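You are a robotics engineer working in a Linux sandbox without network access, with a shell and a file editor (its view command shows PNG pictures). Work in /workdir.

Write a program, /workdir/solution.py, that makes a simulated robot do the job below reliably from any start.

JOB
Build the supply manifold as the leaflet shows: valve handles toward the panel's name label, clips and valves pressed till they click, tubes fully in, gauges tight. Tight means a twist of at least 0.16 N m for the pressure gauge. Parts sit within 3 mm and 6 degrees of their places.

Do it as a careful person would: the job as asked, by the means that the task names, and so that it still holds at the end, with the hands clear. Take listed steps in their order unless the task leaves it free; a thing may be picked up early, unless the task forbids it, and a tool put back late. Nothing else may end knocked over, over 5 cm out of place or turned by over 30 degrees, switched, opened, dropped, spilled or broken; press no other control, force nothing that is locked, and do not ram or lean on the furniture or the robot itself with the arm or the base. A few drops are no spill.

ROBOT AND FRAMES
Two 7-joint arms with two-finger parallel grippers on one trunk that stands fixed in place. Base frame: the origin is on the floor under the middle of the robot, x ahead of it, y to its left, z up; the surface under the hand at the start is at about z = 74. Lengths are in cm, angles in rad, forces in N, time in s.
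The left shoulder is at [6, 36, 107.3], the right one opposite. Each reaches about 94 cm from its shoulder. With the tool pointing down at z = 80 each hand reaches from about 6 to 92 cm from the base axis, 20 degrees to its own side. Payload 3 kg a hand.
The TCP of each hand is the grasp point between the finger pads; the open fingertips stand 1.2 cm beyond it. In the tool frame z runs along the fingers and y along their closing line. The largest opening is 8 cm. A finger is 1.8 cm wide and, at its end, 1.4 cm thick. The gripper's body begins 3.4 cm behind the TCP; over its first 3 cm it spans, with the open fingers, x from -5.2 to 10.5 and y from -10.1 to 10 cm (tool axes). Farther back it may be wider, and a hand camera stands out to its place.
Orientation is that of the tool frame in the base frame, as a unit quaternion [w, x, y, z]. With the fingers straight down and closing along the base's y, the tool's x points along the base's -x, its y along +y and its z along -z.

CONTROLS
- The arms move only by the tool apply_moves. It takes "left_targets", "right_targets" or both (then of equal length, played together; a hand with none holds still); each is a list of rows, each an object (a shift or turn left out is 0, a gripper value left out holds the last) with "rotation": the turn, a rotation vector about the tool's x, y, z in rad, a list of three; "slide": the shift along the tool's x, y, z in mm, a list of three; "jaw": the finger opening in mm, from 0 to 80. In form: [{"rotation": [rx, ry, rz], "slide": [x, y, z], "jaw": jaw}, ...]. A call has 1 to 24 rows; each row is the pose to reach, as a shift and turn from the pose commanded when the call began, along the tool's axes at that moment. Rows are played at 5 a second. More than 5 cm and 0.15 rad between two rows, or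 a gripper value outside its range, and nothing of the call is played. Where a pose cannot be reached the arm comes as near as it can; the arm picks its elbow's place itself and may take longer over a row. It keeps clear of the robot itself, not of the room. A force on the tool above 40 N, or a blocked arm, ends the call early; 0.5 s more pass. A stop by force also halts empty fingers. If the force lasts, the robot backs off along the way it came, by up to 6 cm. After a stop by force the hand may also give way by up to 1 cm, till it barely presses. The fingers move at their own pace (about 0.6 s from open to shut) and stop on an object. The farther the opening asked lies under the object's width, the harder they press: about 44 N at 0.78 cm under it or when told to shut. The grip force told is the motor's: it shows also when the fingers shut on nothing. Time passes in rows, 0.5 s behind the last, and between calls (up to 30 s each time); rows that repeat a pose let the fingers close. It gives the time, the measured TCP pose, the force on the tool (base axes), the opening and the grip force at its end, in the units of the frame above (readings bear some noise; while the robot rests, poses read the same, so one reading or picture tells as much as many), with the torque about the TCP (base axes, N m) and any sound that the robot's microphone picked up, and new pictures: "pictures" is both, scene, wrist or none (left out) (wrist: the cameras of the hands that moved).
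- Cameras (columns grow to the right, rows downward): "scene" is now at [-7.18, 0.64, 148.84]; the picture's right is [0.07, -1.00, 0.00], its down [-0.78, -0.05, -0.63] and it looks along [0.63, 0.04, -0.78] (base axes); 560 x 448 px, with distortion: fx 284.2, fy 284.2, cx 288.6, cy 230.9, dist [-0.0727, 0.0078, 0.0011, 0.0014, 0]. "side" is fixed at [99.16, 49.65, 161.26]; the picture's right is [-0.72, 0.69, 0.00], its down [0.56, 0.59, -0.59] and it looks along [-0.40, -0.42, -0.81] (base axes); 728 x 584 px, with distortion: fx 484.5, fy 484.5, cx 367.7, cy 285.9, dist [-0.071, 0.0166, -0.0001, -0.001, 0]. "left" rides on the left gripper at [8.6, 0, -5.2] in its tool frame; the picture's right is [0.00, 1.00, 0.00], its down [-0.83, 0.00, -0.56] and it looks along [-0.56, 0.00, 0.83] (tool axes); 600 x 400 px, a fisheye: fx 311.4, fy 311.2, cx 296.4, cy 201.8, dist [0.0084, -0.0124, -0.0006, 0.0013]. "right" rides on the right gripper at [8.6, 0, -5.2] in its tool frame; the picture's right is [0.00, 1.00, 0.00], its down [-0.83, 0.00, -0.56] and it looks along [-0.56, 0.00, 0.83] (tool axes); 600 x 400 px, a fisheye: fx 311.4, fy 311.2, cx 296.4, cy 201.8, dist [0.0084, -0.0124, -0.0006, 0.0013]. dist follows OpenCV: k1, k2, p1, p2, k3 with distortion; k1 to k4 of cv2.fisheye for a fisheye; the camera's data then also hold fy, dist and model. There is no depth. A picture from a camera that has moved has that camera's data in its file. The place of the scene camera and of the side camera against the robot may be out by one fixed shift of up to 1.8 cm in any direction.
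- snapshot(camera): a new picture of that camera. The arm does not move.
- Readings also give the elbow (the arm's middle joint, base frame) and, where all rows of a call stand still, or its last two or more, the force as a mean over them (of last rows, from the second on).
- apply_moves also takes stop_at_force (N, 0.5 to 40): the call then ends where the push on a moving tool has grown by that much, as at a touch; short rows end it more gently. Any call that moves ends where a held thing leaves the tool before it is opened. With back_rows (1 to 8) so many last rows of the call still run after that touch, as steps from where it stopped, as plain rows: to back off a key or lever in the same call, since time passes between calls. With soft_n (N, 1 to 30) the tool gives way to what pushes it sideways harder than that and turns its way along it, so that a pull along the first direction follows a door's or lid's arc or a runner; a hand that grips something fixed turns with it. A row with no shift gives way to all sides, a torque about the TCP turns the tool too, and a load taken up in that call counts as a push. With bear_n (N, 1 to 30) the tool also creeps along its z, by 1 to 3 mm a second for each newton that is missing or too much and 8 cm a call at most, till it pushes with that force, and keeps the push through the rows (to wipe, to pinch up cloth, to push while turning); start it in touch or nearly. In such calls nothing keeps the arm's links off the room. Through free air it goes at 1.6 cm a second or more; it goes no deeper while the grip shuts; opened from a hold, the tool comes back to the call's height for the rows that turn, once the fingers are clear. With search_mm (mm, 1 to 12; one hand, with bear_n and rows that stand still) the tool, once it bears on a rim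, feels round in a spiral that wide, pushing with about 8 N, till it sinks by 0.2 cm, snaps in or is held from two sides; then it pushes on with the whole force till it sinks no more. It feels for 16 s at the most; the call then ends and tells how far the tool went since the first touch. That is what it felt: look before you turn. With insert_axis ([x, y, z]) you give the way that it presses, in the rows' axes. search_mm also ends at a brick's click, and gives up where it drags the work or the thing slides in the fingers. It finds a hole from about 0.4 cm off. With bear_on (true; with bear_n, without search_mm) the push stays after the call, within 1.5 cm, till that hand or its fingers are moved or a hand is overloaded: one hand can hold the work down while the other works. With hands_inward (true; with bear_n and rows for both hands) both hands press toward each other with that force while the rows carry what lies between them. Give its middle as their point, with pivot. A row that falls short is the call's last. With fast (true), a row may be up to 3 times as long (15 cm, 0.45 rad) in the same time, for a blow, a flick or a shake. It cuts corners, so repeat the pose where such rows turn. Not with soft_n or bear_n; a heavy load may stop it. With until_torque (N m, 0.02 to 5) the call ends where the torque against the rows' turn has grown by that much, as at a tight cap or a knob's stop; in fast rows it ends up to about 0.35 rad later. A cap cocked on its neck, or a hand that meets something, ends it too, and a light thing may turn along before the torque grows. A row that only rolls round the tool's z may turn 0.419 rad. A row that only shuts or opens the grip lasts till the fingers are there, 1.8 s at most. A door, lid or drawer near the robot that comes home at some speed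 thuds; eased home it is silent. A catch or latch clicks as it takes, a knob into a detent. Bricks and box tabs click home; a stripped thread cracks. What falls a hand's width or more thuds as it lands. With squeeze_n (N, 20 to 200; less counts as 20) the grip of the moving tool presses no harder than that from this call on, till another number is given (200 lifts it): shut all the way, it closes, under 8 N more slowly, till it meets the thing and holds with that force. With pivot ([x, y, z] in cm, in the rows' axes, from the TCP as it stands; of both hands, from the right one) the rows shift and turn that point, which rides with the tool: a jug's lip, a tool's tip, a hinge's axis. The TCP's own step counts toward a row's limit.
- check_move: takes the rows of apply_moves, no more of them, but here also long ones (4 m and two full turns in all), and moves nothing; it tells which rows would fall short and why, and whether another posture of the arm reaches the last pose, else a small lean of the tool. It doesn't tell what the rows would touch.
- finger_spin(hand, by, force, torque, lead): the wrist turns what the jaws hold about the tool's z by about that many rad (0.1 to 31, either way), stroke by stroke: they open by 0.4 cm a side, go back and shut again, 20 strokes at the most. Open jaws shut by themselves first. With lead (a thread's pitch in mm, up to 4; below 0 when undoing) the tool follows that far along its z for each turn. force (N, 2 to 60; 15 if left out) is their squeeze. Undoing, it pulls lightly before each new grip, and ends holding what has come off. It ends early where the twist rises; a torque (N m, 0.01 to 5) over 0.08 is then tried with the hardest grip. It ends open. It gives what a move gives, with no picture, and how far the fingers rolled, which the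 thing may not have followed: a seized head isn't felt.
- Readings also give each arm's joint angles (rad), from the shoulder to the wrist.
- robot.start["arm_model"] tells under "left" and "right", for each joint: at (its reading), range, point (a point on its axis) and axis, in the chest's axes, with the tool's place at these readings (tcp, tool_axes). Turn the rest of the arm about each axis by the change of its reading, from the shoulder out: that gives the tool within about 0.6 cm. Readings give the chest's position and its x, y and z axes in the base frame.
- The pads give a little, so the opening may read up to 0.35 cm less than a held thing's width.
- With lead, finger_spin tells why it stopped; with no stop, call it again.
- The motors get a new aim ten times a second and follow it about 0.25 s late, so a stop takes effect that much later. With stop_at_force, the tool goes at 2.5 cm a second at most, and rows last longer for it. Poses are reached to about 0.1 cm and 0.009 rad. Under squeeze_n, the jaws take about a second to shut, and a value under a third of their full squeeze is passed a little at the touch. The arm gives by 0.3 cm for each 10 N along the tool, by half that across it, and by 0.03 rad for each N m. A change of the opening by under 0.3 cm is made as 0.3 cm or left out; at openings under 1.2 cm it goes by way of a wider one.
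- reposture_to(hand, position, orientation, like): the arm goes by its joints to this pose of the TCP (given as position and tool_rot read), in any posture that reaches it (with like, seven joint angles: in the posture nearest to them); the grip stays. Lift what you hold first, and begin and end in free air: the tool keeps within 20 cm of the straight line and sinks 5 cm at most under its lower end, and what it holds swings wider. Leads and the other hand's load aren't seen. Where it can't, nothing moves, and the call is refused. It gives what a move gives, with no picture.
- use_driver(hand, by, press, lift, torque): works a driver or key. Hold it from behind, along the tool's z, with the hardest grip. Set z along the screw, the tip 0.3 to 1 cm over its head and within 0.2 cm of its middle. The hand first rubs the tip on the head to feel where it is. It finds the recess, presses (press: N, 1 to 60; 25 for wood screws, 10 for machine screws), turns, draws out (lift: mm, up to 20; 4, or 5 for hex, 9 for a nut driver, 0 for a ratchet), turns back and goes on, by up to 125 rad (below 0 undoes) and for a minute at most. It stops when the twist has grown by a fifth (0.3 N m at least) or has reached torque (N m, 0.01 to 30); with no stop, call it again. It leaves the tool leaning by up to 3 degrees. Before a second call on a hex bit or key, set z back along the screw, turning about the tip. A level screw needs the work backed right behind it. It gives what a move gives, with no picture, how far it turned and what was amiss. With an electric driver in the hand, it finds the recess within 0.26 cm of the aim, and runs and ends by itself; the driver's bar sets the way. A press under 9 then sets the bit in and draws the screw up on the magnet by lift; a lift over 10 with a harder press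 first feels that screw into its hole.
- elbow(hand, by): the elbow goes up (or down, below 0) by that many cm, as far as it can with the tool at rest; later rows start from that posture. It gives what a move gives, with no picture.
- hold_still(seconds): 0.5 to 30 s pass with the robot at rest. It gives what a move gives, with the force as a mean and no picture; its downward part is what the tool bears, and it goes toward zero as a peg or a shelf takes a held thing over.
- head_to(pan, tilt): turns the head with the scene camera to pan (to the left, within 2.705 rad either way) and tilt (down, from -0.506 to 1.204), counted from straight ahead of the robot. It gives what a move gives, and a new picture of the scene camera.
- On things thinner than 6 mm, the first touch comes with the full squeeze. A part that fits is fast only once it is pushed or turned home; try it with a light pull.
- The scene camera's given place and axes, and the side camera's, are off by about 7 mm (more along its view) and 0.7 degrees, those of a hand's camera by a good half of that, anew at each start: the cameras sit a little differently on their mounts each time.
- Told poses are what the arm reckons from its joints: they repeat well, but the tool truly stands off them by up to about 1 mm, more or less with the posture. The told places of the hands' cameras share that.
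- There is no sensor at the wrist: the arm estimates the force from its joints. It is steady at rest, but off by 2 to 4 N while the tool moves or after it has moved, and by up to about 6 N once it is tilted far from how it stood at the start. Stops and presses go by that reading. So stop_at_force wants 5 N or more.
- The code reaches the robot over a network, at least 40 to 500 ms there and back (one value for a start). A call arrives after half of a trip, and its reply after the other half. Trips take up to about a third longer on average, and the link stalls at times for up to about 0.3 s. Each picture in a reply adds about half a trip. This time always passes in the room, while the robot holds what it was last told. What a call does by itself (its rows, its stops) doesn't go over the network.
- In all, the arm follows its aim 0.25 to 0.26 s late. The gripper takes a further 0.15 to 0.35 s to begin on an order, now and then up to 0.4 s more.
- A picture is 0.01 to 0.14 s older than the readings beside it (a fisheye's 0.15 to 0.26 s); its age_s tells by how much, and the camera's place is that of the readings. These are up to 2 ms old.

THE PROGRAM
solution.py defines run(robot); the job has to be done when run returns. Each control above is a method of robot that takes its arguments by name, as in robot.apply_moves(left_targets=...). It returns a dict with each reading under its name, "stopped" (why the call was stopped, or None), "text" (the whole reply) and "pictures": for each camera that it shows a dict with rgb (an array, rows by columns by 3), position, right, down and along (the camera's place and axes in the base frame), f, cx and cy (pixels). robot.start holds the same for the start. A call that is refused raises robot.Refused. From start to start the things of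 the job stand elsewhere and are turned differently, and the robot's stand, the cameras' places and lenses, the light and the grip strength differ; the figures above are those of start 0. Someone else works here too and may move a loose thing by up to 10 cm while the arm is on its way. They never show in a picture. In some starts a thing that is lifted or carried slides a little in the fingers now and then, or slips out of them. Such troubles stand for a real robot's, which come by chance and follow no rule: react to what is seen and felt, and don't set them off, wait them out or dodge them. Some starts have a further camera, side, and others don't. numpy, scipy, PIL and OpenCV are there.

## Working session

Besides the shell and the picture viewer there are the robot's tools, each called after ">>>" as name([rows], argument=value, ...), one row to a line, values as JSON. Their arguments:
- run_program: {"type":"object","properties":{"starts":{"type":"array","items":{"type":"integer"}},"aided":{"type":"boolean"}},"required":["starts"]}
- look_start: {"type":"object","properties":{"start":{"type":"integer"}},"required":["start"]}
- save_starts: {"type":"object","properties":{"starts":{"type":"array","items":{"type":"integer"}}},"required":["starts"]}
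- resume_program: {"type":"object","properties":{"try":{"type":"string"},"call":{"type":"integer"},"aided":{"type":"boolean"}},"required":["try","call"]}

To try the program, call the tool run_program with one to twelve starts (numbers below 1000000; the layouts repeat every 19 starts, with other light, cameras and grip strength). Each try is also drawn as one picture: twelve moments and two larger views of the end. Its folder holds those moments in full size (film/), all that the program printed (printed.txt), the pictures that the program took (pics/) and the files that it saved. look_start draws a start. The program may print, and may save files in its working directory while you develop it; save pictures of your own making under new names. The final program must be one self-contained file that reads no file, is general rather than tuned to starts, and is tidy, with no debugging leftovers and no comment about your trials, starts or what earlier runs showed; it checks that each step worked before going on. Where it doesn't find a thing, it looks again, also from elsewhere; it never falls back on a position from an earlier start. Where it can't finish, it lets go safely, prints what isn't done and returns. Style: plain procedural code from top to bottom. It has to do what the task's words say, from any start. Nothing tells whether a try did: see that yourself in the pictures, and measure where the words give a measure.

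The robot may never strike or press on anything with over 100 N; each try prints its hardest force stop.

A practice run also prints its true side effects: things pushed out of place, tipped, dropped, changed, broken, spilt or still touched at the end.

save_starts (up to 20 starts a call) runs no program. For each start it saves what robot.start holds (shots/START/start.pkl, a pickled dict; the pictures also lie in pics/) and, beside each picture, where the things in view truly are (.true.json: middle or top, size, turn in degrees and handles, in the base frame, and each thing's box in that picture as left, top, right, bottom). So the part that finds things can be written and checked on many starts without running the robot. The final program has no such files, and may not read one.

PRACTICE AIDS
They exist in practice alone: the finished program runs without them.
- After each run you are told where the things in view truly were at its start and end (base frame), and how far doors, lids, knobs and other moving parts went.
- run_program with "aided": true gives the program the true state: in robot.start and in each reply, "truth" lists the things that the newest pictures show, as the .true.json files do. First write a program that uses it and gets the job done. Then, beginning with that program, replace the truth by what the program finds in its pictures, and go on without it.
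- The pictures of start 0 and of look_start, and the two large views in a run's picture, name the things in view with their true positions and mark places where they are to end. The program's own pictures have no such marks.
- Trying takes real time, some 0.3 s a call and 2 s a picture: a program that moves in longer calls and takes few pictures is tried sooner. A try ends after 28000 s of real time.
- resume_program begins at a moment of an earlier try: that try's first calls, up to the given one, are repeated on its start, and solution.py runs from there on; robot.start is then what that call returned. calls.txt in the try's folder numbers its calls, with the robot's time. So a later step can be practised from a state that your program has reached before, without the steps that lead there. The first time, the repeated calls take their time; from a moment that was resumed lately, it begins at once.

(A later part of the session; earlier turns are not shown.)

```bash
cd /workdir && cat src/e_see.py
```

```text
# ---------------------------------------------------------------- pictures

def camera_pose(view):
    return view.told @ state.mount[view.camera] @ view.nudge


def project(view, points, camera=None):
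    """Pixel columns and rows of points in the base frame."""
    camera = camera_pose(view) if camera is None else camera
    x, y, z = np.moveaxis(((points - camera[:3, 3]) @ camera[:3, :3]).astype(np.float32), -1, 0)
    k = view.lens["dist"]
    if view.lens["model"] == "fisheye":
        radius = np.sqrt(x * x + y * y) + 1e-9
        angle = np.arctan2(radius, z)
        square = angle * angle
        scale = angle * (1 + square * (k[0] + square * (k[1] + square * (k[2] + square * k[3])))) / radius
    else:
        z = np.maximum(z, 1e-3)
        square = np.minimum((x * x + y * y) / (z * z), 2.0)
        scale = (1 + square * (k[0] + square * (k[1] + square * k[4]))) / z
    return view.lens["cx"] + view.lens["f"] * scale * x, view.lens["cy"] + view.lens["fy"] * scale * y


def sample(image, columns, rows):
    """The image's values at a two-dimensional array of places; 0 outside."""
    return cv2.remap(image, columns.astype(np.float32), rows.astype(np.float32), cv2.INTER_LINEAR)


def pixel_rays(view, columns, rows):
    """Rays of a hand camera through pixels, in the camera's axes."""
    pixels = np.stack([columns, rows], -1)
    flat = (pixels - [view.lens["cx"], view.lens["cy"]]) / [view.lens["f"], view.lens["fy"]]
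    angles = np.linspace(0, 1.4, 50)
    bent = angles * (1 + sum(k * angles ** (2 * power + 2) for power, k in enumerate(view.lens["dist"])))
    angle = np.interp(norm(flat), bent, angles)[..., None]
    return np.concatenate([unit(flat) * np.sin(angle), np.cos(angle)], -1)


TABLE_GREEN = np.array([92.0, 107.0, 91.0])
SHADES = {"green": [(62, 72, 60), (80, 92, 78), (95, 110, 94), (103, 119, 102)],
          "wood": [(98, 74, 47), (128, 98, 64), (156, 122, 84), (163, 129, 89), (173, 139, 98), (190, 152, 108)],
          "brass": [(67, 58, 21), (85, 50, 10), (115, 67, 15), (122, 76, 22), (129, 83, 28), (137, 94, 36),
                    (170, 126, 55), (213, 168, 81), (236, 204, 109), (258, 255, 185)],
          "copper": [(110, 46, 6), (133, 63, 18), (139, 73, 30), (184, 109, 57)],
          "red": [(70, 11, 7), (97, 35, 21), (126, 35, 24), (106, 53, 35), (141, 47, 37), (156, 69, 62), (211, 140, 134)],
          "blue": [(8, 20, 47), (44, 43, 55), (38, 47, 73), (73, 59, 62), (43, 67, 120), (59, 78, 125), (142, 154, 188)],
          "black": [(16, 16, 14), (31, 22, 15), (45, 22, 4), (39, 36, 32), (68, 66, 65)],
          "white": [(180, 173, 163), (213, 204, 193), (250, 238, 222)]}


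def hue_space(colours):
    """Colours as brightness and two tints, scaled so that 1 is a slight difference."""
    total = colours.sum(-1) + 45
    red, green, blue = np.moveaxis(colours, -1, 0)
    return np.stack([5 * np.log(total), 55 * (red - green) / total, 40 * (green - blue) / total], -1)


@functools.lru_cache(None)
def colour_table():
    """For each colour, in steps of 4, how much it looks like each material."""
    colours = hue_space(4 * np.indices((80, 80, 80), np.float32).reshape(3, -1).T + 2)
    likeness = [sum((1 + ((colours - shade) ** 2).sum(1) / 5) ** -4 for shade in hue_space(np.float32(SHADES[name])))
                for name in COLOURS[:-1]]
    likeness = np.stack(likeness + [np.full(len(colours), 0.004, np.float32)], 1)
    return np.round(255 * likeness / likeness.sum(1, keepdims=True)).astype(np.uint8)


def white_balance(pictures):
    """The gains that give the table its usual green."""
    pixels = np.concatenate([cv2.blur(rgb, (5, 5))[::4, ::4].reshape(-1, 3) for rgb in pictures]).astype(float)
    red, green, blue = pixels.T
    return TABLE_GREEN / np.median(pixels[(green > 1.04 * red) & (green > blue) & (green < 1.5 * red)], 0)


def read_colours(view):
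    """Gives a view its balanced light and its materials' shares."""
    balanced = (view.rgb * state.gain[view.camera]).astype(np.float32)
    view.light = cv2.GaussianBlur(balanced ** 2, (0, 0), 0.7)
    view.shares = colour_table()[np.minimum(cv2.GaussianBlur(balanced, (0, 0), 0.7) / 4, 79).astype(int) @ [6400, 80, 1]]
    return view


FIELD = math.cos(1.04)


def open_pixels(view):
    """Where a hand camera's picture shows the room and not the hands."""
    height, width = view.rgb.shape[:2]
    rays = pixel_rays(view, *np.meshgrid(np.arange(1.5, width, 4), np.arange(1.5, height, 4))).reshape(-1, 3)
    camera = camera_pose(view)
    free = (cast(screens(view), camera[:3, 3], rays @ camera[:3, :3].T)[1] < 0) & (rays[:, 2] > FIELD)
    return cv2.resize(free.reshape(-1, width // 4).astype(np.uint8), (width, height), interpolation=cv2.INTER_NEAREST)


def new_view(camera, picture, hands=None, loads=()):
    told = frame(picture["position"], picture["along"], picture["right"])
    return SimpleNamespace(camera=camera, told=told, nudge=np.eye(4), lens=picture, rgb=picture["rgb"], hands=hands,
                           loads=loads)


def screens(view, things=()):
    """The solids of the hands in a view, and of what they carried, unless that is one of the things."""
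    return np.concatenate([view.hands] + [solids for load, solids in view.loads if not among(load, things)])


def hand_solids(tool, width, own):
    solids = np.concatenate([finger_shape(width), PALM[:1] if own else PALM])
    return placed(tool, solids, 0.1 if own else 0.25)


# ---------------------------------------------------------------- fitting shapes to edges in the pictures

def outline(thing, eye):
    """Points on the outlines of a thing's solids as seen from the eye, their outward normals and their solids."""
    eye = place(inverse(thing.pose), [eye])[0]
    samples, owners = thing.rims
    sight = samples[:, 0] - eye
    turning = (samples[:, 2] * sight).sum(1) * (samples[:, 3] * sight).sum(1) < 0
    samples, normals = samples[turning], unit(np.cross(sight, samples[:, 1]))[turning]
    normals *= np.sign((normals * (samples[:, 2] + samples[:, 3])).sum(1))[:, None]
    points, normals, owners = [samples[:, 0]], [normals], [owners[turning]]
    for index in np.nonzero(thing.solids["round"] & (thing.solids["half"][:, 2] > 0.1))[0]:
        where, (radius, _, half) = thing.solids["pose"][index], thing.solids["half"][index]
        x, y, _ = (eye - where[:3, 3]) @ where[:3, :3]
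        angles = math.atan2(y, x) + np.array([-1, 1]) * math.acos(radius / max(math.hypot(x, y), radius))
        count = math.ceil(2 * half / thing.spacing)
        out = np.repeat(np.cos(angles)[:, None] * X + np.sin(angles)[:, None] * Y, count, 0)
        along = np.tile((2 * np.arange(count) + 1) / count - 1, 2)[:, None] * half * Z
        points.append(place(where, radius * out + along))
        normals.append(out @ where[:3, :3].T)
        owners.append(np.full(2 * count, index))
    return place(thing.pose, np.concatenate(points)), np.concatenate(normals) @ thing.pose[:3, :3].T, np.concatenate(owners)


def in_sight(view, points, things=()):
    camera, (columns, rows), (height, width) = camera_pose(view), project(view, points), view.rgb.shape[:2]
    sight = points - camera[:3, 3]
    framed = (columns > 1) & (columns < width - 2) & (rows > 1) & (rows < height - 2) & (unit(sight) @ camera[:3, 2] > FIELD)
    return framed & (cast(screens(view, things), camera[:3, 3], unit(sight))[0] > norm(sight))


def scenery(things):
    """The solids of the things and of the table, and the index of each thing's first solid."""
    solids = [placed(thing.pose, thing.solids) for thing in things] + [state.table]
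    return np.concatenate(solids), np.cumsum([0] + [len(own) for own in solids])


def expected_edges(view, things, solids, firsts):
    """The borders between materials that the things should show in a view."""
    eye = camera_pose(view)[:3, 3]
    outlines = [outline(thing, eye) for thing in things]
    points, normals, owners = (np.concatenate(part) for part in zip(*outlines))
    which = np.repeat(np.arange(len(things)), [len(part[0]) for part in outlines])
    owners = owners + firsts[which]
    pixel = norm(points - eye) / view.lens["f"]
    keep = np.all([in_sight(view, points + way * pixel[:, None] * normals, things) for way in (-4, 4)], 0)
    points, normals, owners, which, pixel = (part[keep] for part in (points, normals, owners, which, pixel))
    aside, solids = 1.3 * pixel[:, None] * normals, np.concatenate([solids, screens(view, things)])
    depth, first = cast(solids, eye, unit(np.concatenate([points - aside, points + aside]) - eye))
    (_, depth), (inner, outer) = depth.reshape(2, -1), first.reshape(2, -1)
    inside, outside = solids["colour"][owners], np.where(outer < 0, len(COLOURS) - 1, solids["colour"][outer])
    keep = (inner == owners) & (inside != outside) & (inside < len(COLOURS) - 1) & (depth > norm(points - eye) - 0.5)
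    spacing = np.array([thing.spacing for thing in things])[which]
    edges = dict(points=points, normals=normals, which=which, owners=owners, pixel=pixel, inside=inside,
                 outside=outside, worth=np.minimum(spacing / pixel / 6, 1.0))
    return SimpleNamespace(view=view, **{name: part[keep] for name, part in edges.items()})


def find_edges(edges, reach):
    """Looks across each expected border for the real one: its offset in pixels, and how clear it is."""
    view, steps, every = edges.view, np.arange(-reach - 3, reach + 4), np.arange(len(edges.points))
    columns, rows = project(view, edges.points[:, None] + steps[:, None] * (edges.pixel[:, None] * edges.normals)[:, None])
    light = sample(view.light, columns, rows)
    height, width = view.rgb.shape[:2]
    spots = np.clip(np.rint(rows).astype(int), 0, height - 1), np.clip(np.rint(columns).astype(int), 0, width - 1)
    inside, outside = (view.shares[(*spots, colour[:, None])] / 255 for colour in (edges.inside, edges.outside))
    outside[edges.outside == len(COLOURS) - 1] = 0.7
    count = 2 * reach + 1
    before = np.maximum(inside[:, :count], inside[:, 1:count + 1])
    after = 1 - np.minimum(inside[:, 5:-1], inside[:, 6:])
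    fitting = before * after * (0.4 + 0.6 * np.maximum(outside[:, 5:-1], outside[:, 6:]))
    fitting *= (spots[0][:, 6:] % (height - 1) > 0) & (spots[1][:, 6:] % (width - 1) > 0)
    change = norm(light[:, 3:-1] - light[:, 1:-3])
    peak, contrast = change[:, 1:-1], change[:, 1:-1] / np.sqrt(4 * light[:, 3:-3].mean(2) + 100)
    clear = fitting * (peak >= change[:, :-2]) * (peak > change[:, 2:]) * contrast / (contrast + 10)
    best = (clear * np.sqrt(contrast) * np.exp(-(steps[3:-3] / reach) ** 2)).argmax(1)
    left, middle, right = (change[every, best + step] for step in range(3))
    edges.offsets = best - reach + np.clip(0.5 * (right - left) / np.maximum(2 * middle - left - right, 1e-6), -1, 1)
    edges.clear = clear[every, best]


def small_move(step):
    return moved(spin(step[3:]), step[:3])


def move_vector(step):
    return np.concatenate([step[:3, 3], turn_vector(step)])


def prior(thing, expected, about, spreads):
    """The belief that a thing is at a pose, give or take shifts and turns along the axes of the pose `about`."""
    seen = inverse(about) @ expected
    turned = seen[:3, :3]
    carry = np.block([[turned, np.cross(seen[:3, 3], turned.T).T], [np.zeros((3, 3)), turned]])
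    return thing, expected, carry.T @ np.diag(1 / np.square(spreads)) @ carry


def refine(views, things, others=(), reaches=(6, 4, 3, 2), priors=(), calibrate=False):
    """Moves the things till their outlines lie on the pictures' edges; gives the edges of the last round.

    Each view may give a little, as the arm's reckoning does; with `calibrate`, the cameras' places on their
    mounts are fitted as well.
    """
    first_view, first_mount = 6 * len(things), 6 * (len(things) + len(views))
    size, found = first_mount + 6 * len(ARMS), []
    for reach in reaches:
        solids, firsts = scenery([*things, *others])
        found = [expected_edges(view, things, solids, firsts) for view in views]
        slopes, measured = [], [edges for edges in found if len(edges.points)]
        for edges in measured:
            find_edges(edges, reach)
            number, camera = [view is edges.view for view in views].index(True), camera_pose(edges.view)
            slope = np.zeros((len(edges.points), size), np.float32)
            for index, thing in enumerate(things):
                own = edges.which == index
                slope[own, 6 * index:6 * index + 6] = leverage(thing.pose, edges.points[own], edges.normals[own])
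            shake = -leverage(camera, edges.points, edges.normals)
            slope[:, first_view + 6 * number:][:, :6] = shake
            if calibrate:
                slope[:, first_mount + 6 * ARMS.index(edges.view.camera):][:, :6] = shake
            slopes.append(slope / edges.pixel[:, None].astype(np.float32))
        if not slopes:
            break
        spreads = [[1.5] * 3 + [0.4] * 3] * len(things) + [VIEW_SPREAD] * len(views) + [MOUNT_SPREAD] * len(ARMS)
        strayed = [np.zeros(6)] * len(things) + [move_vector(view.nudge) for view in views]
        strayed += [move_vector(state.mount[arm]) * calibrate for arm in ARMS]
        blocks = [np.diag(1 / np.square(spread)) for spread in spreads]
        for thing, expected, block in priors:
            index = [thing is other for other in things].index(True)
            blocks[index], strayed[index] = block, move_vector(inverse(expected) @ thing.pose)
        stiffness, strayed = block_diag(*blocks), np.concatenate(strayed)
        slope, offsets = np.concatenate(slopes), np.concatenate([edges.offsets for edges in measured])
        trust, step = np.concatenate([edges.clear * edges.worth for edges in measured]) / 0.5 ** 2, np.zeros(size)
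        for scale in (reach, reach / 2, reach / 3):
            weighted = slope * (trust / (1 + ((offsets - slope @ step) / scale) ** 2) ** 2)[:, None].astype(np.float32)
            step = np.linalg.solve(weighted.T @ slope + stiffness, weighted.T @ offsets - stiffness @ strayed)
        for edges, slope in zip(measured, slopes):
            edges.offsets = edges.offsets - slope @ step
        moves = [small_move(part) for part in step.reshape(-1, 6)]
        for thing, move in zip(things, moves):
            thing.pose = thing.pose @ move
        for view, move in zip(views, moves[len(things):]):
            view.nudge = view.nudge @ move
        for arm, move in zip(ARMS, moves[-2:]):
            state.mount[arm] = state.mount[arm] @ move
    return [edges for edges in found if len(edges.points)]


VIEW_SPREAD = [0.03] * 3 + [0.001] * 3
MOUNT_SPREAD = [0.4] * 3 + [0.008] * 3


def leverage(where, points, normals):
    """How far points go along their normals for small shifts and turns about a pose's own axes."""
    points, normals = (points - where[:3, 3]) @ where[:3, :3], normals @ where[:3, :3]
    return np.concatenate([normals, np.cross(points, normals)], 1)


def support(found, index=0):
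    """The share of a thing's expected borders that the pictures show, and how much border was expected."""
    seen = expected = 0.0
    for edges in found:
        own, astray = edges.which == index, edges.offsets / np.maximum(1.3, 0.07 / edges.pixel)
        seen += (edges.worth * np.minimum(edges.clear / 0.4, 1) / (1 + astray ** 4))[own].sum()
        expected += edges.worth[own].sum()
    return seen / (expected + 1), expected
```

```bash
cd /workdir && cat src/f_find.py
```

```text
# ---------------------------------------------------------------- finding things

def find_table(view):
    """Finds the green table top in a picture from the head; there are walls at its left and behind it."""
    xs, ys = np.meshgrid(np.arange(15, 150.0), np.arange(-115, 115.0), indexing="ij")
    spots = project(view, np.stack([xs, ys, np.full_like(xs, TABLE)], -1))
    red, green, _ = np.moveaxis(sample(cv2.blur(view.light, (3, 3)), *spots), -1, 0)
    patches = ndimage.label(ndimage.binary_opening((sample(view.shares[..., 0], *spots) > 90) & (green > 1.15 * red)))[0]
    top = (patches > 0) & (np.bincount(patches.ravel())[patches] > 400)
    if top.sum() < 3000:
        return False
    state.front, state.back = xs[top.sum(1) > 20][0, 0], xs[top].max()
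    state.right, state.left = ys[0, top.sum(0) > 20][[0, -1]]
    state.middle = (state.left + state.right) / 2
    state.table = np.array([box(((state.front + state.back) / 2, state.middle, TABLE - 1),
                                (state.back - state.front, state.left - state.right, 2), "green")], SOLID)
    return True


def find_leaflet(view):
    """Finds the white leaflet, which leans back on its stand, in a picture from the head."""
    rim = np.array([(0, side, height) for side in (-21, 21) for height in np.linspace(2, 28, 8)]
                   + [(0, side, height) for side in np.linspace(-19, 19, 10) for height in (0, 30)])
    inward = np.where(np.abs(rim[:, 1:2]) > 20, -np.sign(rim[:, 1:2]) * Y, np.sign(15 - rim[:, 2:]) * Z)
    white = cv2.GaussianBlur(view.shares[..., COLOURS.index("white")], (0, 0), 1)
    spots = shift(*np.meshgrid(np.arange(state.front + 20, state.back - 10), state.middle + np.arange(-40, 41)), TABLE)
    found = []
    for yaw in turn(Z, np.linspace(-0.5, 0.5, 21)):
        poses = spots.reshape(-1, 4, 4) @ yaw @ turn(Y, LEAN)
        inner, outer = (sample(white, *project(view, place(poses, rim + way * inward))).mean(1) for way in (1, -1.5))
        found.append(((inner - outer).max(), poses[(inner - outer).argmax()]))
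    contrast, where = max(found, key=lambda entry: entry[0])
    return [new_thing("leaflet", None, where)] if contrast > 60 else []


VOXEL = 0.4
SIGHTS = [Z] + [(turn(Z, step * math.pi / 3 + lean) @ turn(Y, lean))[:3, 2] for lean in (0.4, 0.7) for step in range(6)]


def evidence(views):
    """For a grid of places over the table, how often the views show each material there."""
    corner = np.array([state.front - 3, state.right, TABLE + VOXEL / 2])
    counts = (155, int((state.left - state.right) / VOXEL), 23)
    grid = (corner + VOXEL * np.stack(np.indices(counts), -1)).astype(np.float32).reshape(-1, counts[2], 3)
    shares = np.zeros((len(grid), counts[2], len(COLOURS)), np.float32)
    for view in views:
        distance = norm(grid[:, 5] - camera_pose(view)[:3, 3])
        free = open_pixels(view)
        near = np.nonzero((distance < 58) & (sample(free, *project(view, grid[:, 5].reshape(counts[:2] + (3,)))).ravel() > 0))[0]
        shown = view.shares * free[..., None]
        for part in np.array_split(near, 3) if len(near) > 2 else ():
            weight = (30 / np.maximum(distance[part], 25)).astype(np.float32) ** 2
            shares[part] += sample(shown, *project(view, grid[part])) * weight[:, None, None]
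    seen = shares.sum(2) / 255
    shares = np.moveaxis(shares / (255 * (seen + 0.1)[..., None]), -1, 0).reshape(-1, *counts)
    return SimpleNamespace(corner=corner, shares=np.ascontiguousarray(shares), seen=seen.reshape(counts))


def flat_guesses(volume, kind):
    """Poses at which a wooden slab's rim stands out from the green table, the likeliest first."""
    half = shape_of(kind, None)["solids"]["half"][0]
    green, wood = volume.shares[:2, :, :, int(2 * half[2] / VOXEL)]
    offsets = VOXEL * np.stack(np.mgrid[-55:56, -55:56], -1)
    yaws, scores = turn(Z, np.arange(0, math.pi, 0.04)), []
    for yaw in yaws:
        beyond = (np.abs(offsets @ yaw[:2, :2]) - half[:2]).max(-1)
        kernel = -np.sign(beyond) * (np.abs(beyond) < 1.5)
        scores.append(cv2.filter2D(wood - green, -1, kernel / np.abs(kernel).sum()))
    best, scores = np.argmax(scores, 0), np.max(scores, 0)
    peaks = np.argwhere((scores == ndimage.maximum_filter(scores, 9)) & (scores > 0.15))
    for cell in sorted(map(tuple, peaks), key=lambda cell: -scores[cell]):
        for flip in ROUND[::12]:
            yield shift(*volume.corner[:2] + VOXEL * np.array(cell), TABLE) @ yaws[best[cell]] @ flip, scores[cell]


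def resting_poses(kind):
    """The ways that a thing may stand or lie on the table, on a board, across its edge or on the panel."""
    lying, levels = turn(X, math.pi / 2), (0, BOARD / 2, BOARD, PANEL)
    turns = {"header": turn(X, np.array([0, 0.5, -0.5, math.pi / 2, -math.pi / 2])),
             "clip": [np.eye(4), turn(X, 0.3), turn(Y, 0.5), turn(Y, math.pi / 2)],
             "gauge": [np.eye(4), turn(X, math.pi), lying, turn(X, 1.0)],
             "valve": [np.eye(4), *turn(Y, math.pi / 2) @ turn(Z, np.array([0.5, 0.1, -0.4, -1.0, -1.57]))],
             "tube": [np.eye(4), lying]}[kind]
    lowest = [place(turned, shape_of(kind, "red")["dense"])[:, 2].min() for turned in turns]
    return [moved(turned, (TABLE + level - low) * Z) for turned, low in zip(turns, lowest) for level in levels]


@functools.lru_cache(None)
def signatures(kind, colour):
    """For each resting pose and each material: places round the thing, and the evidence to expect there."""
    shape, chance, found = shape_of(kind, colour), np.random.default_rng(0), []
    for rest in resting_poses(kind):
        solids, marks = placed(rest, shape["solids"]), {}
        for material in set(solids["colour"]) - {len(COLOURS) - 1}:
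            points = surface(solids[solids["colour"] == material], 2 * shape["spacing"])
            points = points[(points[:, 2] > TABLE) & (points[:, 2] < TABLE + 8.5)]
            if len(points):
                points = chance.choice(points, 96) + chance.normal(0, [0.7, 0.7, 0.4], (96, 3)) * shape["spacing"] * 4
                points[:, 2] = TABLE + VOXEL * (np.clip((points[:, 2] - TABLE) // VOXEL, 0, 22) + 0.5)
                first = [cast(solids, points + 40 * sight, np.tile(-sight, (96, 1)))[1] for sight in SIGHTS]
                expected = np.mean([(index >= 0) & (solids["colour"][index] == material) for index in first], 0)
                if expected.std() > 0.08:
                    marks[material] = points, expected.astype(np.float32)
        found.append((rest, marks))
    return found


def agreement(observed, expected):
    """Concordance of each row with the expected values: 1 when alike, 0 when unrelated."""
    mean = observed.mean(1)
    spread = (observed * observed).mean(1) - mean ** 2 + expected.var() + (mean - expected.mean()) ** 2
    return 2 * (observed @ (expected - expected.mean())) / len(expected) / spread


def guesses(volume, kind, colour, taken):
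    """Poses at which the evidence looks like the thing, the likeliest first; `taken` marks places to pass over."""
    size = shape_of(kind, colour)["size"]
    stride = 1 if size < 8 else 2
    yaws = turn(Z, np.linspace(0, 2 * math.pi, math.ceil(6.3 * size), endpoint=False))
    counts = volume.seen.shape
    poses, scores = [], []
    for rest, marks in signatures(kind, colour):
        level = min(int((rest[2, 3] - TABLE) / VOXEL), 22)
        filled = volume.shares[list(marks), :, :, level].sum(0)
        cells = stride * np.argwhere(((filled > 0.45) & ~taken[:, :, level])[::stride, ::stride])
        starts = (cells @ [counts[1] * counts[2], counts[2]])[:, None]
        for yaw in yaws if len(cells) else ():
            score = 0
            for material, (points, expected) in marks.items():
                steps = np.rint((place(yaw, points) - volume.corner * Z) / VOXEL).astype(int)
                steps = steps @ [counts[1] * counts[2], counts[2], 1]
                score = score + agreement(volume.shares[material].take(starts + steps, mode="clip"), expected) / len(marks)
            best = np.argsort(-score)[:60]
            poses.append(moved(yaw @ rest, np.pad(volume.corner[:2] + VOXEL * cells[best], ((0, 0), (0, 1)))))
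            scores.append(score[best])
    if not poses:
        return
    poses, scores = np.concatenate(poses), np.concatenate(scores)
    order = np.argsort(-scores)[:(scores > 0.2).sum()]
    poses, scores = poses[order], scores[order]
    while len(poses):
        yield poses[0], scores[0]
        near = np.nonzero(norm(poses[:, :3, 3] - poses[0, :3, 3]) < max(1.6, size / 4))[0]
        alike = np.einsum("nij,sij->ns", poses[near, :3, :3], (poses[0] @ SYMMETRIES[kind])[:, :3, :3]).max(1) > 2.6
        poses, scores = np.delete(poses, near[alike], 0), np.delete(scores, near[alike])


def best_views(views, thing, count):
    """The nearest views that have the thing in sight."""
    points = place(thing.pose, thing.points[::7])
    worth = [in_sight(view, points).mean() / norm(view.told[:3, 3] - thing.pose[:3, 3]) for view in views]
    return [views[index] for index in np.argsort(worth)[::-1][:count] if worth[index] > 0]


def standing():
    """The known things that no hand carries."""
    return [thing for thing in state.things if not among(thing, [hold.thing for hold in state.holds.values()])]


def neighbours(thing, reach=12):
    return [other for other in standing()
            if other is not thing and norm(other.pose[:3, 3] - thing.pose[:3, 3]) < thing.size + other.size + reach]


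def overlap(thing, other):
    """How deep two things reach into each other."""
    if norm(other.pose[:3, 3] - thing.pose[:3, 3]) > thing.size + other.size:
        return 0.0
    points = np.concatenate([thing.points, thing.solids["pose"][:, :3, 3]])
    return -distance_to(placed(other.pose, other.solids), place(thing.pose, points)).min()


def flat_prior(thing, give=3.0):
    """The prior of a panel or a board: it lies flat on the table."""
    flat = shift(*thing.pose[:2, 3], TABLE) @ turn(Z, math.atan2(thing.pose[1, 0], thing.pose[0, 0]))
    return prior(thing, flat, flat, [give, give, 0.03, 0.001, 0.001, give / 12])


def swing_to(axis, goal):
    """The least turn that takes an axis to a direction."""
    across = np.cross(axis, goal)
    return spin(unit(across) * math.atan2(norm(across), axis @ goal))


def levelled(thing, where):
    """The turn nearest to `where` in which a part rests on level ground."""
    turned = pose(rotation=where[:3, :3])
    axis = turned[:3, 2] if thing.kind in ("valve", "tube", "gauge") else turned[:3, np.abs(turned[2, :3]).argmax()]
    if abs(axis[2]) > 0.75 or thing.kind in ("clip", "header"):
        return swing_to(axis, np.sign(axis[2]) * Z) @ turned
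    return turned if thing.kind == "gauge" else swing_to(axis, unit(axis * [1, 1, 0])) @ turned


def resting_prior(thing, give=0.5):
    """The prior of a loose part; where the ground under it is level, it rests squarely on that."""
    points, centre = place(thing.pose, thing.dense), thing.pose[:3, 3]
    under = floor_map()[cells_of(points)]
    leaning = any(other.kind in PARTS and overlap(thing, other) > -0.15 for other in neighbours(thing, 0))
    if leaning or under[norm(points[:, :2] - centre[:2]) < 0.5].min() < under.max() - 0.05 and not on_peg(thing):
        lifted = moved(thing.pose, Z * np.clip((under - points[:, 2]).max() - 0.1, 0, 0.3))
        return prior(thing, lifted, shift(*centre), [give, give, 0.2] + [0.15] * 3)
    turned, ground = levelled(thing, thing.pose), TABLE + BOARD if on_peg(thing) else under.max()
    body = thing.dense[thing.dense[:, 1] > -1.4] if thing.kind == "valve" else thing.dense
    flat = moved(turned, np.append(centre[:2], ground - place(turned, body)[:, 2].min()))
    if thing.kind in ("valve", "tube", "gauge") and abs(flat[2, 2]) < 0.75:
        return prior(thing, flat, frame(flat[:3, 3], Z, flat[:3, 2]), [give, give, 0.04, 0.3, 0.02, 0.2])
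    return prior(thing, flat, shift(*flat[:3, 3]), [give, give, 0.02, 0.004, 0.004, 0.2])


def on_peg(thing):
    upright = thing.kind in ("valve", "tube", "gauge") and abs(thing.pose[2, 2]) > 0.95
    return upright and any(norm(peg - thing.pose[:2, 3]) < 0.6 for peg in state.pegs)


def floor_map():
    """The height of what the parts lie on."""
    return height_map([thing for thing in state.things if thing.kind in PARTS and not thing.mounted])


def mark_pegs():
    """Enters the boards' pegs in the ground; the parts that stand on them tell which way round a board lies."""
    tubes = [thing.pose[:2, 3] for thing in state.things if thing.kind == "tube"]
    for board in (thing for thing in state.things if thing.kind == "board" and tubes):
        ways = [place(board.pose, PEGS * [across, along, 1])[:, :2] for across in (1, -1) for along in (1, -1)]
        state.pegs += list(max(ways, key=lambda pegs: (cdist(pegs, tubes) < 0.8).sum()))
    for peg in state.pegs:
        points = surface(np.array([rod((*peg, TABLE + BOARD), 0.65, 2 * PEG)], SOLID), CELL / 2)
        np.maximum.at(state.ground, cells_of(points), points[:, 2].astype(np.float32))


def settle(views, thing, reaches):
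    """Fits one thing to the views and notes how well they bear it out."""
    views = best_views(views, thing, 8)
    nudges = [view.nudge for view in views]
    flat = [flat_prior(thing)] if thing.kind in ("panel", "board") else []
    thing.support, thing.border = support(refine(views, [thing], neighbours(thing), reaches, flat))
    for view, nudge in zip(views, nudges):
        view.nudge = nudge


def occupied(volume):
    """The voxels that known things fill."""
    taken = np.zeros(volume.seen.shape, bool)
    for thing in state.things:
        cells = np.rint((place(thing.pose, thing.dense) - volume.corner) / VOXEL).astype(int)
        taken[tuple(cells[((cells >= 0) & (cells < taken.shape)).all(1)].T)] = True
    return ndimage.binary_fill_holes(ndimage.binary_dilation(taken)) | cloth(volume)[..., None]


def cloth(volume):
    """Where the red rag lies: red that is broader than any part."""
    red = (volume.shares[COLOURS.index("red"), :, :, 1:6].mean(2) > 0.4).astype(np.uint8)
    return cv2.dilate(cv2.erode(cv2.morphologyEx(red, cv2.MORPH_CLOSE, disc(2)), disc(8)), disc(15)) > 0


def mark_cloth(volume):
    spots = volume.corner[:2] + VOXEL * np.argwhere(cloth(volume))
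    covered = np.zeros(CELLS, np.uint8)
    covered[cells_of(spots)] = 1
    state.ground = np.maximum(state.ground, cv2.dilate(covered, disc(2)) * np.float32(TABLE + 5))


def find(volume, views, kind, wanted):
    """Adds things of a kind to the known things; `wanted` tells how many at most of each colour."""
    reaches = (7, 5, 3, 3, 2) if kind in PARTS else (14, 10, 7, 4, 3)
    taken, tried = occupied(volume), []
    for colour, count in wanted.items():
        offered = guesses(volume, kind, colour, taken) if kind in PARTS else flat_guesses(volume, kind)
        for where, score in itertools.islice(offered, 12 + 8 * count):
            sure = pick_apart([thing for thing in tried if thing.support > SURE and thing.colour == colour], wanted)
            if len(sure) == count and score < 0.85 * min(other.score for other in sure):
                break
            thing = new_thing(kind, colour, where)
            settle(views, thing, reaches)
            thing.score = score
            if thing.support > LIKELY and all(overlap(thing, other) < 0.5 for other in state.things):
                tried.append(thing)
    state.things += pick_apart(tried, wanted)


SURE, LIKELY = 0.55, 0.35


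def pick_apart(things, wanted):
    """The best borne out of the things that do not claim the same place."""
    kept = []
    for thing in sorted(things, key=lambda thing: -thing.support - 0.3 * thing.score):
        if (sum(other.colour == thing.colour for other in kept) < wanted[thing.colour]
                and all(overlap(thing, other) < 0.4 for other in kept)):
            kept.append(thing)
    return kept
```

```bash
cd /workdir && cat src/g_grasp.py
```

```text
# ---------------------------------------------------------------- choosing grasps

SLACK, STAND_OFF = 0.45, 10.0
WEIGHT = {"header": 6.0, "valve": 1.2, "gauge": 0.8, "tube": 0.1, "clip": 0.1}


def pinches(kind):
    """Where a part may be pinched: poses in its frame whose y is the closing line. Symmetric twins are left out."""
    across, lengthwise = turn(X, math.pi / 2), turn(Z, math.pi / 2)
    if kind == "header":
        return np.concatenate([shift(x=np.array([-0.3, -1.5, 1.0, -3.0, 2.4, -4.5, 4.0, -5.7, 5.4])),
                               shift(x=np.array([-0.3, -5.7, 5.0])) @ across])
    if kind == "clip":
        along = shift(y=np.array([0, 1.2, 2.2]))
        return np.concatenate([shift(x=np.array([0, 0.45, 0.8])), along @ lengthwise, along @ across])
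    if kind == "valve":
        return np.concatenate([combinations(shift(z=np.array([0, 0.9, 1.9, 2.5, 2.8])), ROUND[:12]), across[None]])
    return shift(z=np.array({"gauge": [1.16, -1.2], "tube": [0, 1.5, 2.7]}[kind]))


@functools.lru_cache(None)
def grasps_for(kind):
    """Tool poses in a part's frame at which the pads hold it well, with their widths and costs."""
    depths = {"clip": (0.3, 0.65, 0.85), "header": (0.3, 0.8, 1.3)}.get(kind, (0.3, 0.7))
    skin = surface(shape_of(kind, "red")["solids"], 0.15 if kind != "header" else 0.2)
    found = []
    for tool in combinations(pinches(kind), turn(Y, np.arange(24) * math.pi / 12), shift(z=-np.array(depths))):
        x, y, z = place(inverse(tool), skin).T
        between = (np.abs(x) < 0.9) & (z > -0.55) & (z < 1.2)
        low, high = y[between].min(), y[between].max()
        beyond = np.abs(y - (low + high) / 2) - (high - low) / 2
        in_the_way = (np.abs(x) < 1.1) & (z < 1.4) & (beyond > np.where(z > -0.8, 0.12, 0.3))
        if in_the_way.any() or ((z < -3.15) & (np.abs(x) < 2.5)).any() or ((z < -4.2) & (np.abs(y) < 2)).any():
            continue
        patches = [np.stack([x, z], 1)[between & (np.abs(y - side) < 0.06)] for side in (low, high)]
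        first, second = (patch.mean(0) for patch in patches)
        spread = min(np.sqrt(patch.var(0).sum()) for patch in patches)
        skew = norm(first - second) / (high - low)
        if spread > 0.2 and skew < 0.2 and max(first[1], second[1]) < 0.95:
            tool = tool @ shift(y=(low + high) / 2)
            centre = place(tool, [((first[0] + second[0]) / 2, 0, (first[1] + second[1]) / 2)])[0]
            cost = 0.25 / spread + 6 * skew + 0.04 * WEIGHT[kind] * norm(centre) / spread
            found += [(tool @ flip, high - low, centre, cost) for flip in ROUND[::12]]
    poses, widths, centres, costs = map(np.array, zip(*found))
    return SimpleNamespace(poses=poses, widths=widths, centres=centres, costs=costs)


FINGER_POINTS = surface(finger_shape(0)[3:], 0.3)
FINGER_COSTS, PALM_COSTS = (np.inf, 2.5, 0.8, 0.2, 0.05, 0), (np.inf, 5, 1.3, 0.45, 0.15, 0)


def finger_room(maps, tools, openings):
    """The margin that both open fingers keep."""
    sides = [tools @ flip @ shift(y=openings / 2) for flip in ROUND[::12]]
    return np.minimum(*[room_around(maps, side, FINGER_POINTS, above=0) for side in sides])


def hand_costs(tools, widths, maps, steepest=0.9):
    """For each arm: the cost of having the open hand at each pose, and of the last stretch there along its z."""
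    openings = np.minimum(widths + 2 * SLACK, 8)
    lean = np.arccos(np.clip(-tools[:, 2, 2], -1, 1))
    costs = 1.5 * lean ** 2 + 0.3 * lean + 3 * np.abs(tools[:, 2, 1])
    alive = np.nonzero((lean < steepest) & (np.abs(tools[:, 2, 1]) < 0.55) & (widths > 0))[0]
    for back, share in ((0, 1.0), (2, 0.1), (4, 0.1)):
        there = tools[alive] @ shift(z=-back)
        fingers = np.interp(finger_room(maps, there, openings[alive]), (0, *MARGINS), FINGER_COSTS)
        alive, there, fingers = (part[np.isfinite(fingers)] for part in (alive, there, fingers))
        costs[alive] += share * (fingers + np.interp(room_around(maps, there, PALM_POINTS), (0, *MARGINS), PALM_COSTS))
        alive = alive[np.isfinite(costs[alive])]
    found = {arm: np.full(len(tools), np.inf) for arm in ARMS}
    for arm in ARMS if len(alive) else ():
        found[arm][alive] = costs[alive] + strain(arm, tools[alive], maps)
    return found


def access(thing, where, usable=True, without=()):
    """For each arm, symmetric twin and grasp: the cost of the hand's place, with the part at `where`."""
    grasps, twins = grasps_for(thing.kind), SYMMETRIES[thing.kind]
    found = hand_costs(combinations(where @ twins, grasps.poses), np.tile(grasps.widths * usable, len(twins)),
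                       obstacles([thing, *without]))
    return {arm: costs.reshape(len(twins), -1) for arm, costs in found.items()}


def strain(arm, tools, maps):
    """The cost of reaching poses: it grows toward the joints' ends and across the other arm's side."""
    angles, room = posture(arm, tools)
    reachable = (room > 0.06) & links_clear(maps, arm, angles)
    crossing = np.maximum(0, -SIDE[arm] * tools[:, 1, 3]) / 40
    return np.where(reachable, 0.08 / np.maximum(room, 0.03) + crossing, np.inf)


def mountable(kind):
    """Which grasps can press a part home, or turn it, without twisting it in the fingers."""
    grasps = grasps_for(kind)
    if kind == "header":
        return np.abs(grasps.poses[:, 2, 1]) < 0.1
    centred = norm(grasps.centres[:, :2]) < (0.7 if kind == "valve" else 0.35)
    return centred & (grasps.poses[:, 2, 2] < -0.999) & (grasps.widths > 3) if kind == "gauge" else centred


def hand_balls(tools, widths):
    """Centres and radii of balls that lie within the hands."""
    fingers = np.array([(0, side * y, z) for side in (-1, 1) for y, z in ((0.75, 0.3), (1.4, -1.1), (1.7, -2.5))])
    body = np.array([(0, y, -5.6) for y in range(-8, 9, 2)] + [(0, y, -9) for y in (-7, -2.5, 2.5, 7)]
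                    + [(-3.5, 0, -6.4), (9.3, 0, -6.4)])
    fingers = fingers + np.sign(fingers) * Y * widths[:, None, None] / 2
    centres = np.concatenate([place(tools, fingers), place(tools, body)], 1)
    return np.float32(centres), np.float32([0.4] * 6 + [2.3] * 9 + [3.0] * 4 + [1.8, 1.5])


def hands_apart(giver, giver_width, taker, taker_width):
    """How near two hands come while one takes over from the other; the poses are in the part's frame."""
    nearest = np.inf
    for still, still_width, moving, moving_width in ((giver, giver_width, taker, taker_width),
                                                     (taker, taker_width, giver, giver_width)):
        solids = placed(still, np.concatenate([finger_shape(still_width), PALM]))
        fingers = place(ROUND[::12] @ shift(y=moving_width / 2 + SLACK), FINGER_POINTS[::5]).reshape(-1, 3)
        path = moving @ shift(z=-np.array([0, 1.5, 3.5]))
        nearest = min(nearest, distance_to(solids, place(path, PALM_POINTS[::4])).min(),
                      distance_to(solids, place(path, fingers)).min() + 1.0)
    return nearest


def meeting_pose(holds, maps):
    """A pose of the part, over the table, that both arms reach with their grasps; None if there is none."""
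    first, second = (holds[arm][:3, 2] for arm in ARMS)
    between = frame((0, 0, 0), -(first + second) + 0.01 * holds["left"][:3, 0], second - first)
    chance = np.random.default_rng(0)
    count = 400
    turns = (turn(Z, math.pi / 2 + chance.uniform(-0.7, 0.7, count)) @ turn(Y, chance.uniform(-0.6, 0.6, count))
             @ turn(X, chance.uniform(-1, 1, count) * (1.2 if first @ second > -0.9 else math.pi)))
    spots = np.stack([state.front + chance.uniform(12, 28, count), chance.uniform(-14, 14, count),
                      TABLE + chance.uniform(18, 34, count)], 1)
    poses = moved(turns @ inverse(between), spots)
    costs, angles = 0.05 * (spots[:, 2] - TABLE), {}
    for arm in ARMS:
        tools = poses @ holds[arm]
        angles[arm], room = posture(arm, tools)
        room = np.minimum(room, posture(arm, tools @ shift(z=-STAND_OFF))[1])
        clear = (room > 0.12) & links_clear(maps, arm, angles[arm])
        for back in (0, STAND_OFF):
            clear[clear] = room_around(maps, tools[clear] @ shift(z=-back), PALM_POINTS[::3], above=1.5) >= 2
        costs = costs + np.where(clear, 0.3 / np.maximum(room, 0.1) + np.maximum(0, tools[:, 2, 2]), np.inf)
    elbows = [link_balls(arm, angles[arm])[:, :8] for arm in ARMS]
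    costs[norm(elbows[0][:, :, None] - elbows[1][:, None]).min((1, 2)) < 22] = np.inf
    return poses[costs.argmin()] if np.isfinite(costs.min()) else None


def best_few(costs, count):
    order = np.argsort(costs, kind="stable")[:count]
    return order[np.isfinite(costs[order])]


def plan_handover(kind, giver, offers, offer_widths, offer_costs, wishes, limit=np.inf):
    """The best way for the other arm to take a part over; `wishes` are the costs of its grasps after that."""
    grasps, twins, maps = grasps_for(kind), SYMMETRIES[kind], obstacles()
    offered, wished = best_few(offer_costs, 250), best_few(wishes, 240 // len(twins))
    if not len(offered) or not len(wished) or offer_costs.min() + wishes.min() > limit:
        return None
    takes = combinations(twins, grasps.poses[wished])
    giving, radii = hand_balls(offers[offered], offer_widths[offered])
    taking = hand_balls(takes, np.tile(grasps.widths[wished], len(twins)) + SLACK)[0]
    rough = np.array([(cdist(balls, taking.reshape(-1, 3)) - radii[:, None]).min(0) for balls in giving])
    rough = (rough.reshape(len(offered), len(takes), -1) - radii).min(2)
    costs = offer_costs[offered, None] + np.tile(wishes[wished], len(twins)) + np.interp(rough, (1.2, 2.6), (1.5, 0))
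    costs[(offers[offered, :3, 2] @ takes[:, :3, 2].T > 0.6) | (rough < 1.2)] = np.inf
    best = None
    for pair in best_few(costs.ravel(), 150):
        one, two = np.unravel_index(pair, costs.shape)
        if costs[one, two] > limit - 0.3:
            break
        offer, wish = offered[one], wished[two % len(wished)]
        room = hands_apart(offers[offer], offer_widths[offer], takes[two], grasps.widths[wish])
        cost = costs[one, two] + (np.interp(room, (1.25, 1.6, 2.2), (1.5, 0.4, 0)) if room > 1.25 else np.inf)
        meeting = meeting_pose({giver: offers[offer], OTHER[giver]: takes[two]}, maps) if cost < limit else None
        if meeting is not None:
            limit = cost
            best = SimpleNamespace(cost=cost, offer=offer, grasp=takes[two], width=grasps.widths[wish],
                                   index=wish, meeting=meeting, room=room)
    return best


def wishes_for(thing, goal, mounting):
    """For each arm and grasp, the cost of bringing a part to its goal."""
    found = access(thing, goal, mountable(thing.kind) if mounting else True)
    return {arm: (2 if mounting else 1) * costs.min(0) + grasps_for(thing.kind).costs for arm, costs in found.items()}


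def plan_pick(kind, picks, wishes):
    """The arm and the grasp with which to pick a part up, with a handover only where that is needed."""
    grasps, plans = grasps_for(kind), []
    for arm, costs in picks.items():
        twin, index = np.unravel_index((costs + wishes[arm]).argmin(), costs.shape)
        plans.append((costs[twin, index] + wishes[arm][index], arm, twin, index, None))
    for arm, costs in picks.items():
        limit = min(plan[0] for plan in plans) - HANDOVER_COST
        way = plan_handover(kind, arm, grasps.poses, grasps.widths, costs.min(0) + grasps.costs, wishes[OTHER[arm]], limit)
        if way:
            plans.append((way.cost + HANDOVER_COST, arm, costs[:, way.offer].argmin(), way.offer, way))
    cost, arm, twin, index, way = min(plans, key=lambda plan: plan[0])
    return SimpleNamespace(cost=cost, arm=arm, grasp=SYMMETRIES[kind][twin] @ grasps.poses[index],
                           width=grasps.widths[index], way=way)


HANDOVER_COST, DETOUR_COST = 3.5, 3.0


def parking_poses(thing, turns):
    """Poses at which a part, turned one of these ways, could be set down on level ground; the roomiest first."""
    heights = height_map([thing])
    highest, lowest = cv2.dilate(heights, disc(6)), cv2.erode(heights, disc(6))
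    spots = np.stack(np.meshgrid(state.front + np.arange(6, 50, 1.5), np.arange(state.right + 8, state.left - 8, 1.5)), -1)
    spots = np.pad(spots.reshape(-1, 2), ((0, 0), (0, 1)))
    tall, low = (ndimage.distance_transform_edt(heights < TABLE + level)[cells_of(spots)] * CELL for level in (4.5, 1.5))
    reach = norm(spots[:, None, :2] - [model.points[0, :2] for model in state.model.values()])
    costs = (0.5 * np.maximum(13 - tall, 0) + 0.5 * np.maximum(7 - low, 0) + 0.2 * np.maximum(reach.min(1) - 66, 0)
             + 0.015 * reach.max(1) + 0.3 * np.maximum(state.front + 11 - spots[:, 0], 0))
    poses = []
    for turned in combinations(ROUND[::3], turns):
        points = place(turned, thing.points)
        cells = cells_of(spots[:, None] + points[::1 + len(points) // 60])
        level = (highest[cells].max(1) - lowest[cells].min(1) < 0.05) & (heights[cells_of(spots)] < TABLE + 1)
        level &= spots[:, 0] + points[:, 0].min() > state.front + 3
        poses.append((moved(turned, spots + Z * (heights[cells_of(spots)] - points[:, 2].min())[:, None])[level], costs[level]))
    poses, costs = map(np.concatenate, zip(*poses))
    order = np.argsort(costs + np.random.default_rng(0).uniform(0, 0.05, len(costs)))
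    return poses[order], costs[order]


def lying_turn(thing, where):
    """How a part that is turned like `where` comes to lie on level ground; a valve rolls onto its handle."""
    turned = levelled(thing, where)
    if thing.kind == "valve" and abs(turned[2, 2]) < 0.5:
        rolls = turned @ turn(Z, np.arange(0, 1.8, 0.02)[:, None] * [1, -1]).reshape(-1, 4, 4)
        return rolls[np.abs(rolls[:, 2, 1] - 0.36).argsort(kind="stable")[:4].min()]
    return turned


def plan_parking(thing, picks, wishes=None, away_from=None):
    """A pick and a free place for a part, from which it can go on as wished."""
    upright = [np.eye(4)] if wishes else []
    poses, costs = parking_poses(thing, [lying_turn(thing, thing.pose)] + upright)
    if away_from is not None:
        costs = costs + np.maximum(17 - norm(poses[:, :2, 3] - away_from[:2]), 0)
    best = SimpleNamespace(cost=np.inf)
    for _ in range(14 if any(np.isfinite(cost).any() for cost in picks.values()) and len(poses) else 0):
        spot, crowding = poses[costs.argmin()], costs.min()
        near = norm(poses[:, :2, 3] - spot[:2, 3]) < 9
        costs = costs + near * (0.3 + 1.2 * (np.abs(poses[:, 2, :3] - spot[2, :3]).max(1) < 0.1) + 9 * (gap(poses, spot)[1] < 0.3))
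        onward = plan_pick(thing.kind, access(thing, spot), wishes).cost if wishes else 0.3 * crowding
        if onward < best.cost:
            plan = plan_pick(thing.kind, picks, wishes_for(thing, spot, False))
            plan.cost, plan.thing, plan.goal, plan.mounting = plan.cost + onward + DETOUR_COST, thing, spot, False
            best = min(best, plan, key=lambda plan: plan.cost)
        if best.cost < 14 - 6 * (not wishes):
            break
    return best


def plan_clearing(thing, wishes):
    """A plan to set aside a loose part that stands in the hand's way to this one."""
    near = [other for other in neighbours(thing, 6) if other.kind in PARTS and not other.mounted]
    near = sorted(near, key=lambda other: norm(other.pose[:2, 3] - thing.pose[:2, 3]) - other.pose[2, 3])[:5]
    best = SimpleNamespace(cost=np.inf)
    for count in (1, 2, 3):
        gains = [(min((costs + grasps_for(thing.kind).costs + np.minimum(wishes[arm], 5)).min() for arm, costs
                      in access(thing, thing.pose, without=group).items()), group)
                 for group in itertools.combinations(near, count) if best.cost > 4 + 6 * count]
        for onward, group in sorted(gains, key=lambda gain: gain[0])[:2]:
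            for blocker in group if onward + 5 * count < best.cost else ():
                plan = plan_parking(blocker, access(blocker, blocker.pose), away_from=thing.pose[:3, 3])
                plan.cost += onward + 5 * (count - 1)
                best = min(best, plan, key=lambda plan: plan.cost)
    return best


def plan_step(candidates, seat):
    """The next pick toward getting one of the candidates onto the seat: straight there, or to a free place first."""
    wishes = wishes_for(candidates[0], seat, True)
    picks, plans = [access(thing, thing.pose) for thing in candidates], []
    for thing, own in zip(candidates, picks):
        plan = plan_pick(thing.kind, own, wishes)
        plan.thing, plan.goal, plan.mounting = thing, seat, True
        plans.append(plan)
    for thing, own in zip(candidates, picks):
        if min(plan.cost for plan in plans) > (9 if plans[-1].cost > 14 or len(plans) == len(picks) else 14):
            plans.append(plan_parking(thing, own, wishes))
    for thing in candidates:
        if min(plan.cost for plan in plans) > (14 if len(plans) > 2 * len(picks) else 10):
            plans.append(plan_clearing(thing, wishes))
    return min(plans, key=lambda plan: plan.cost)
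```

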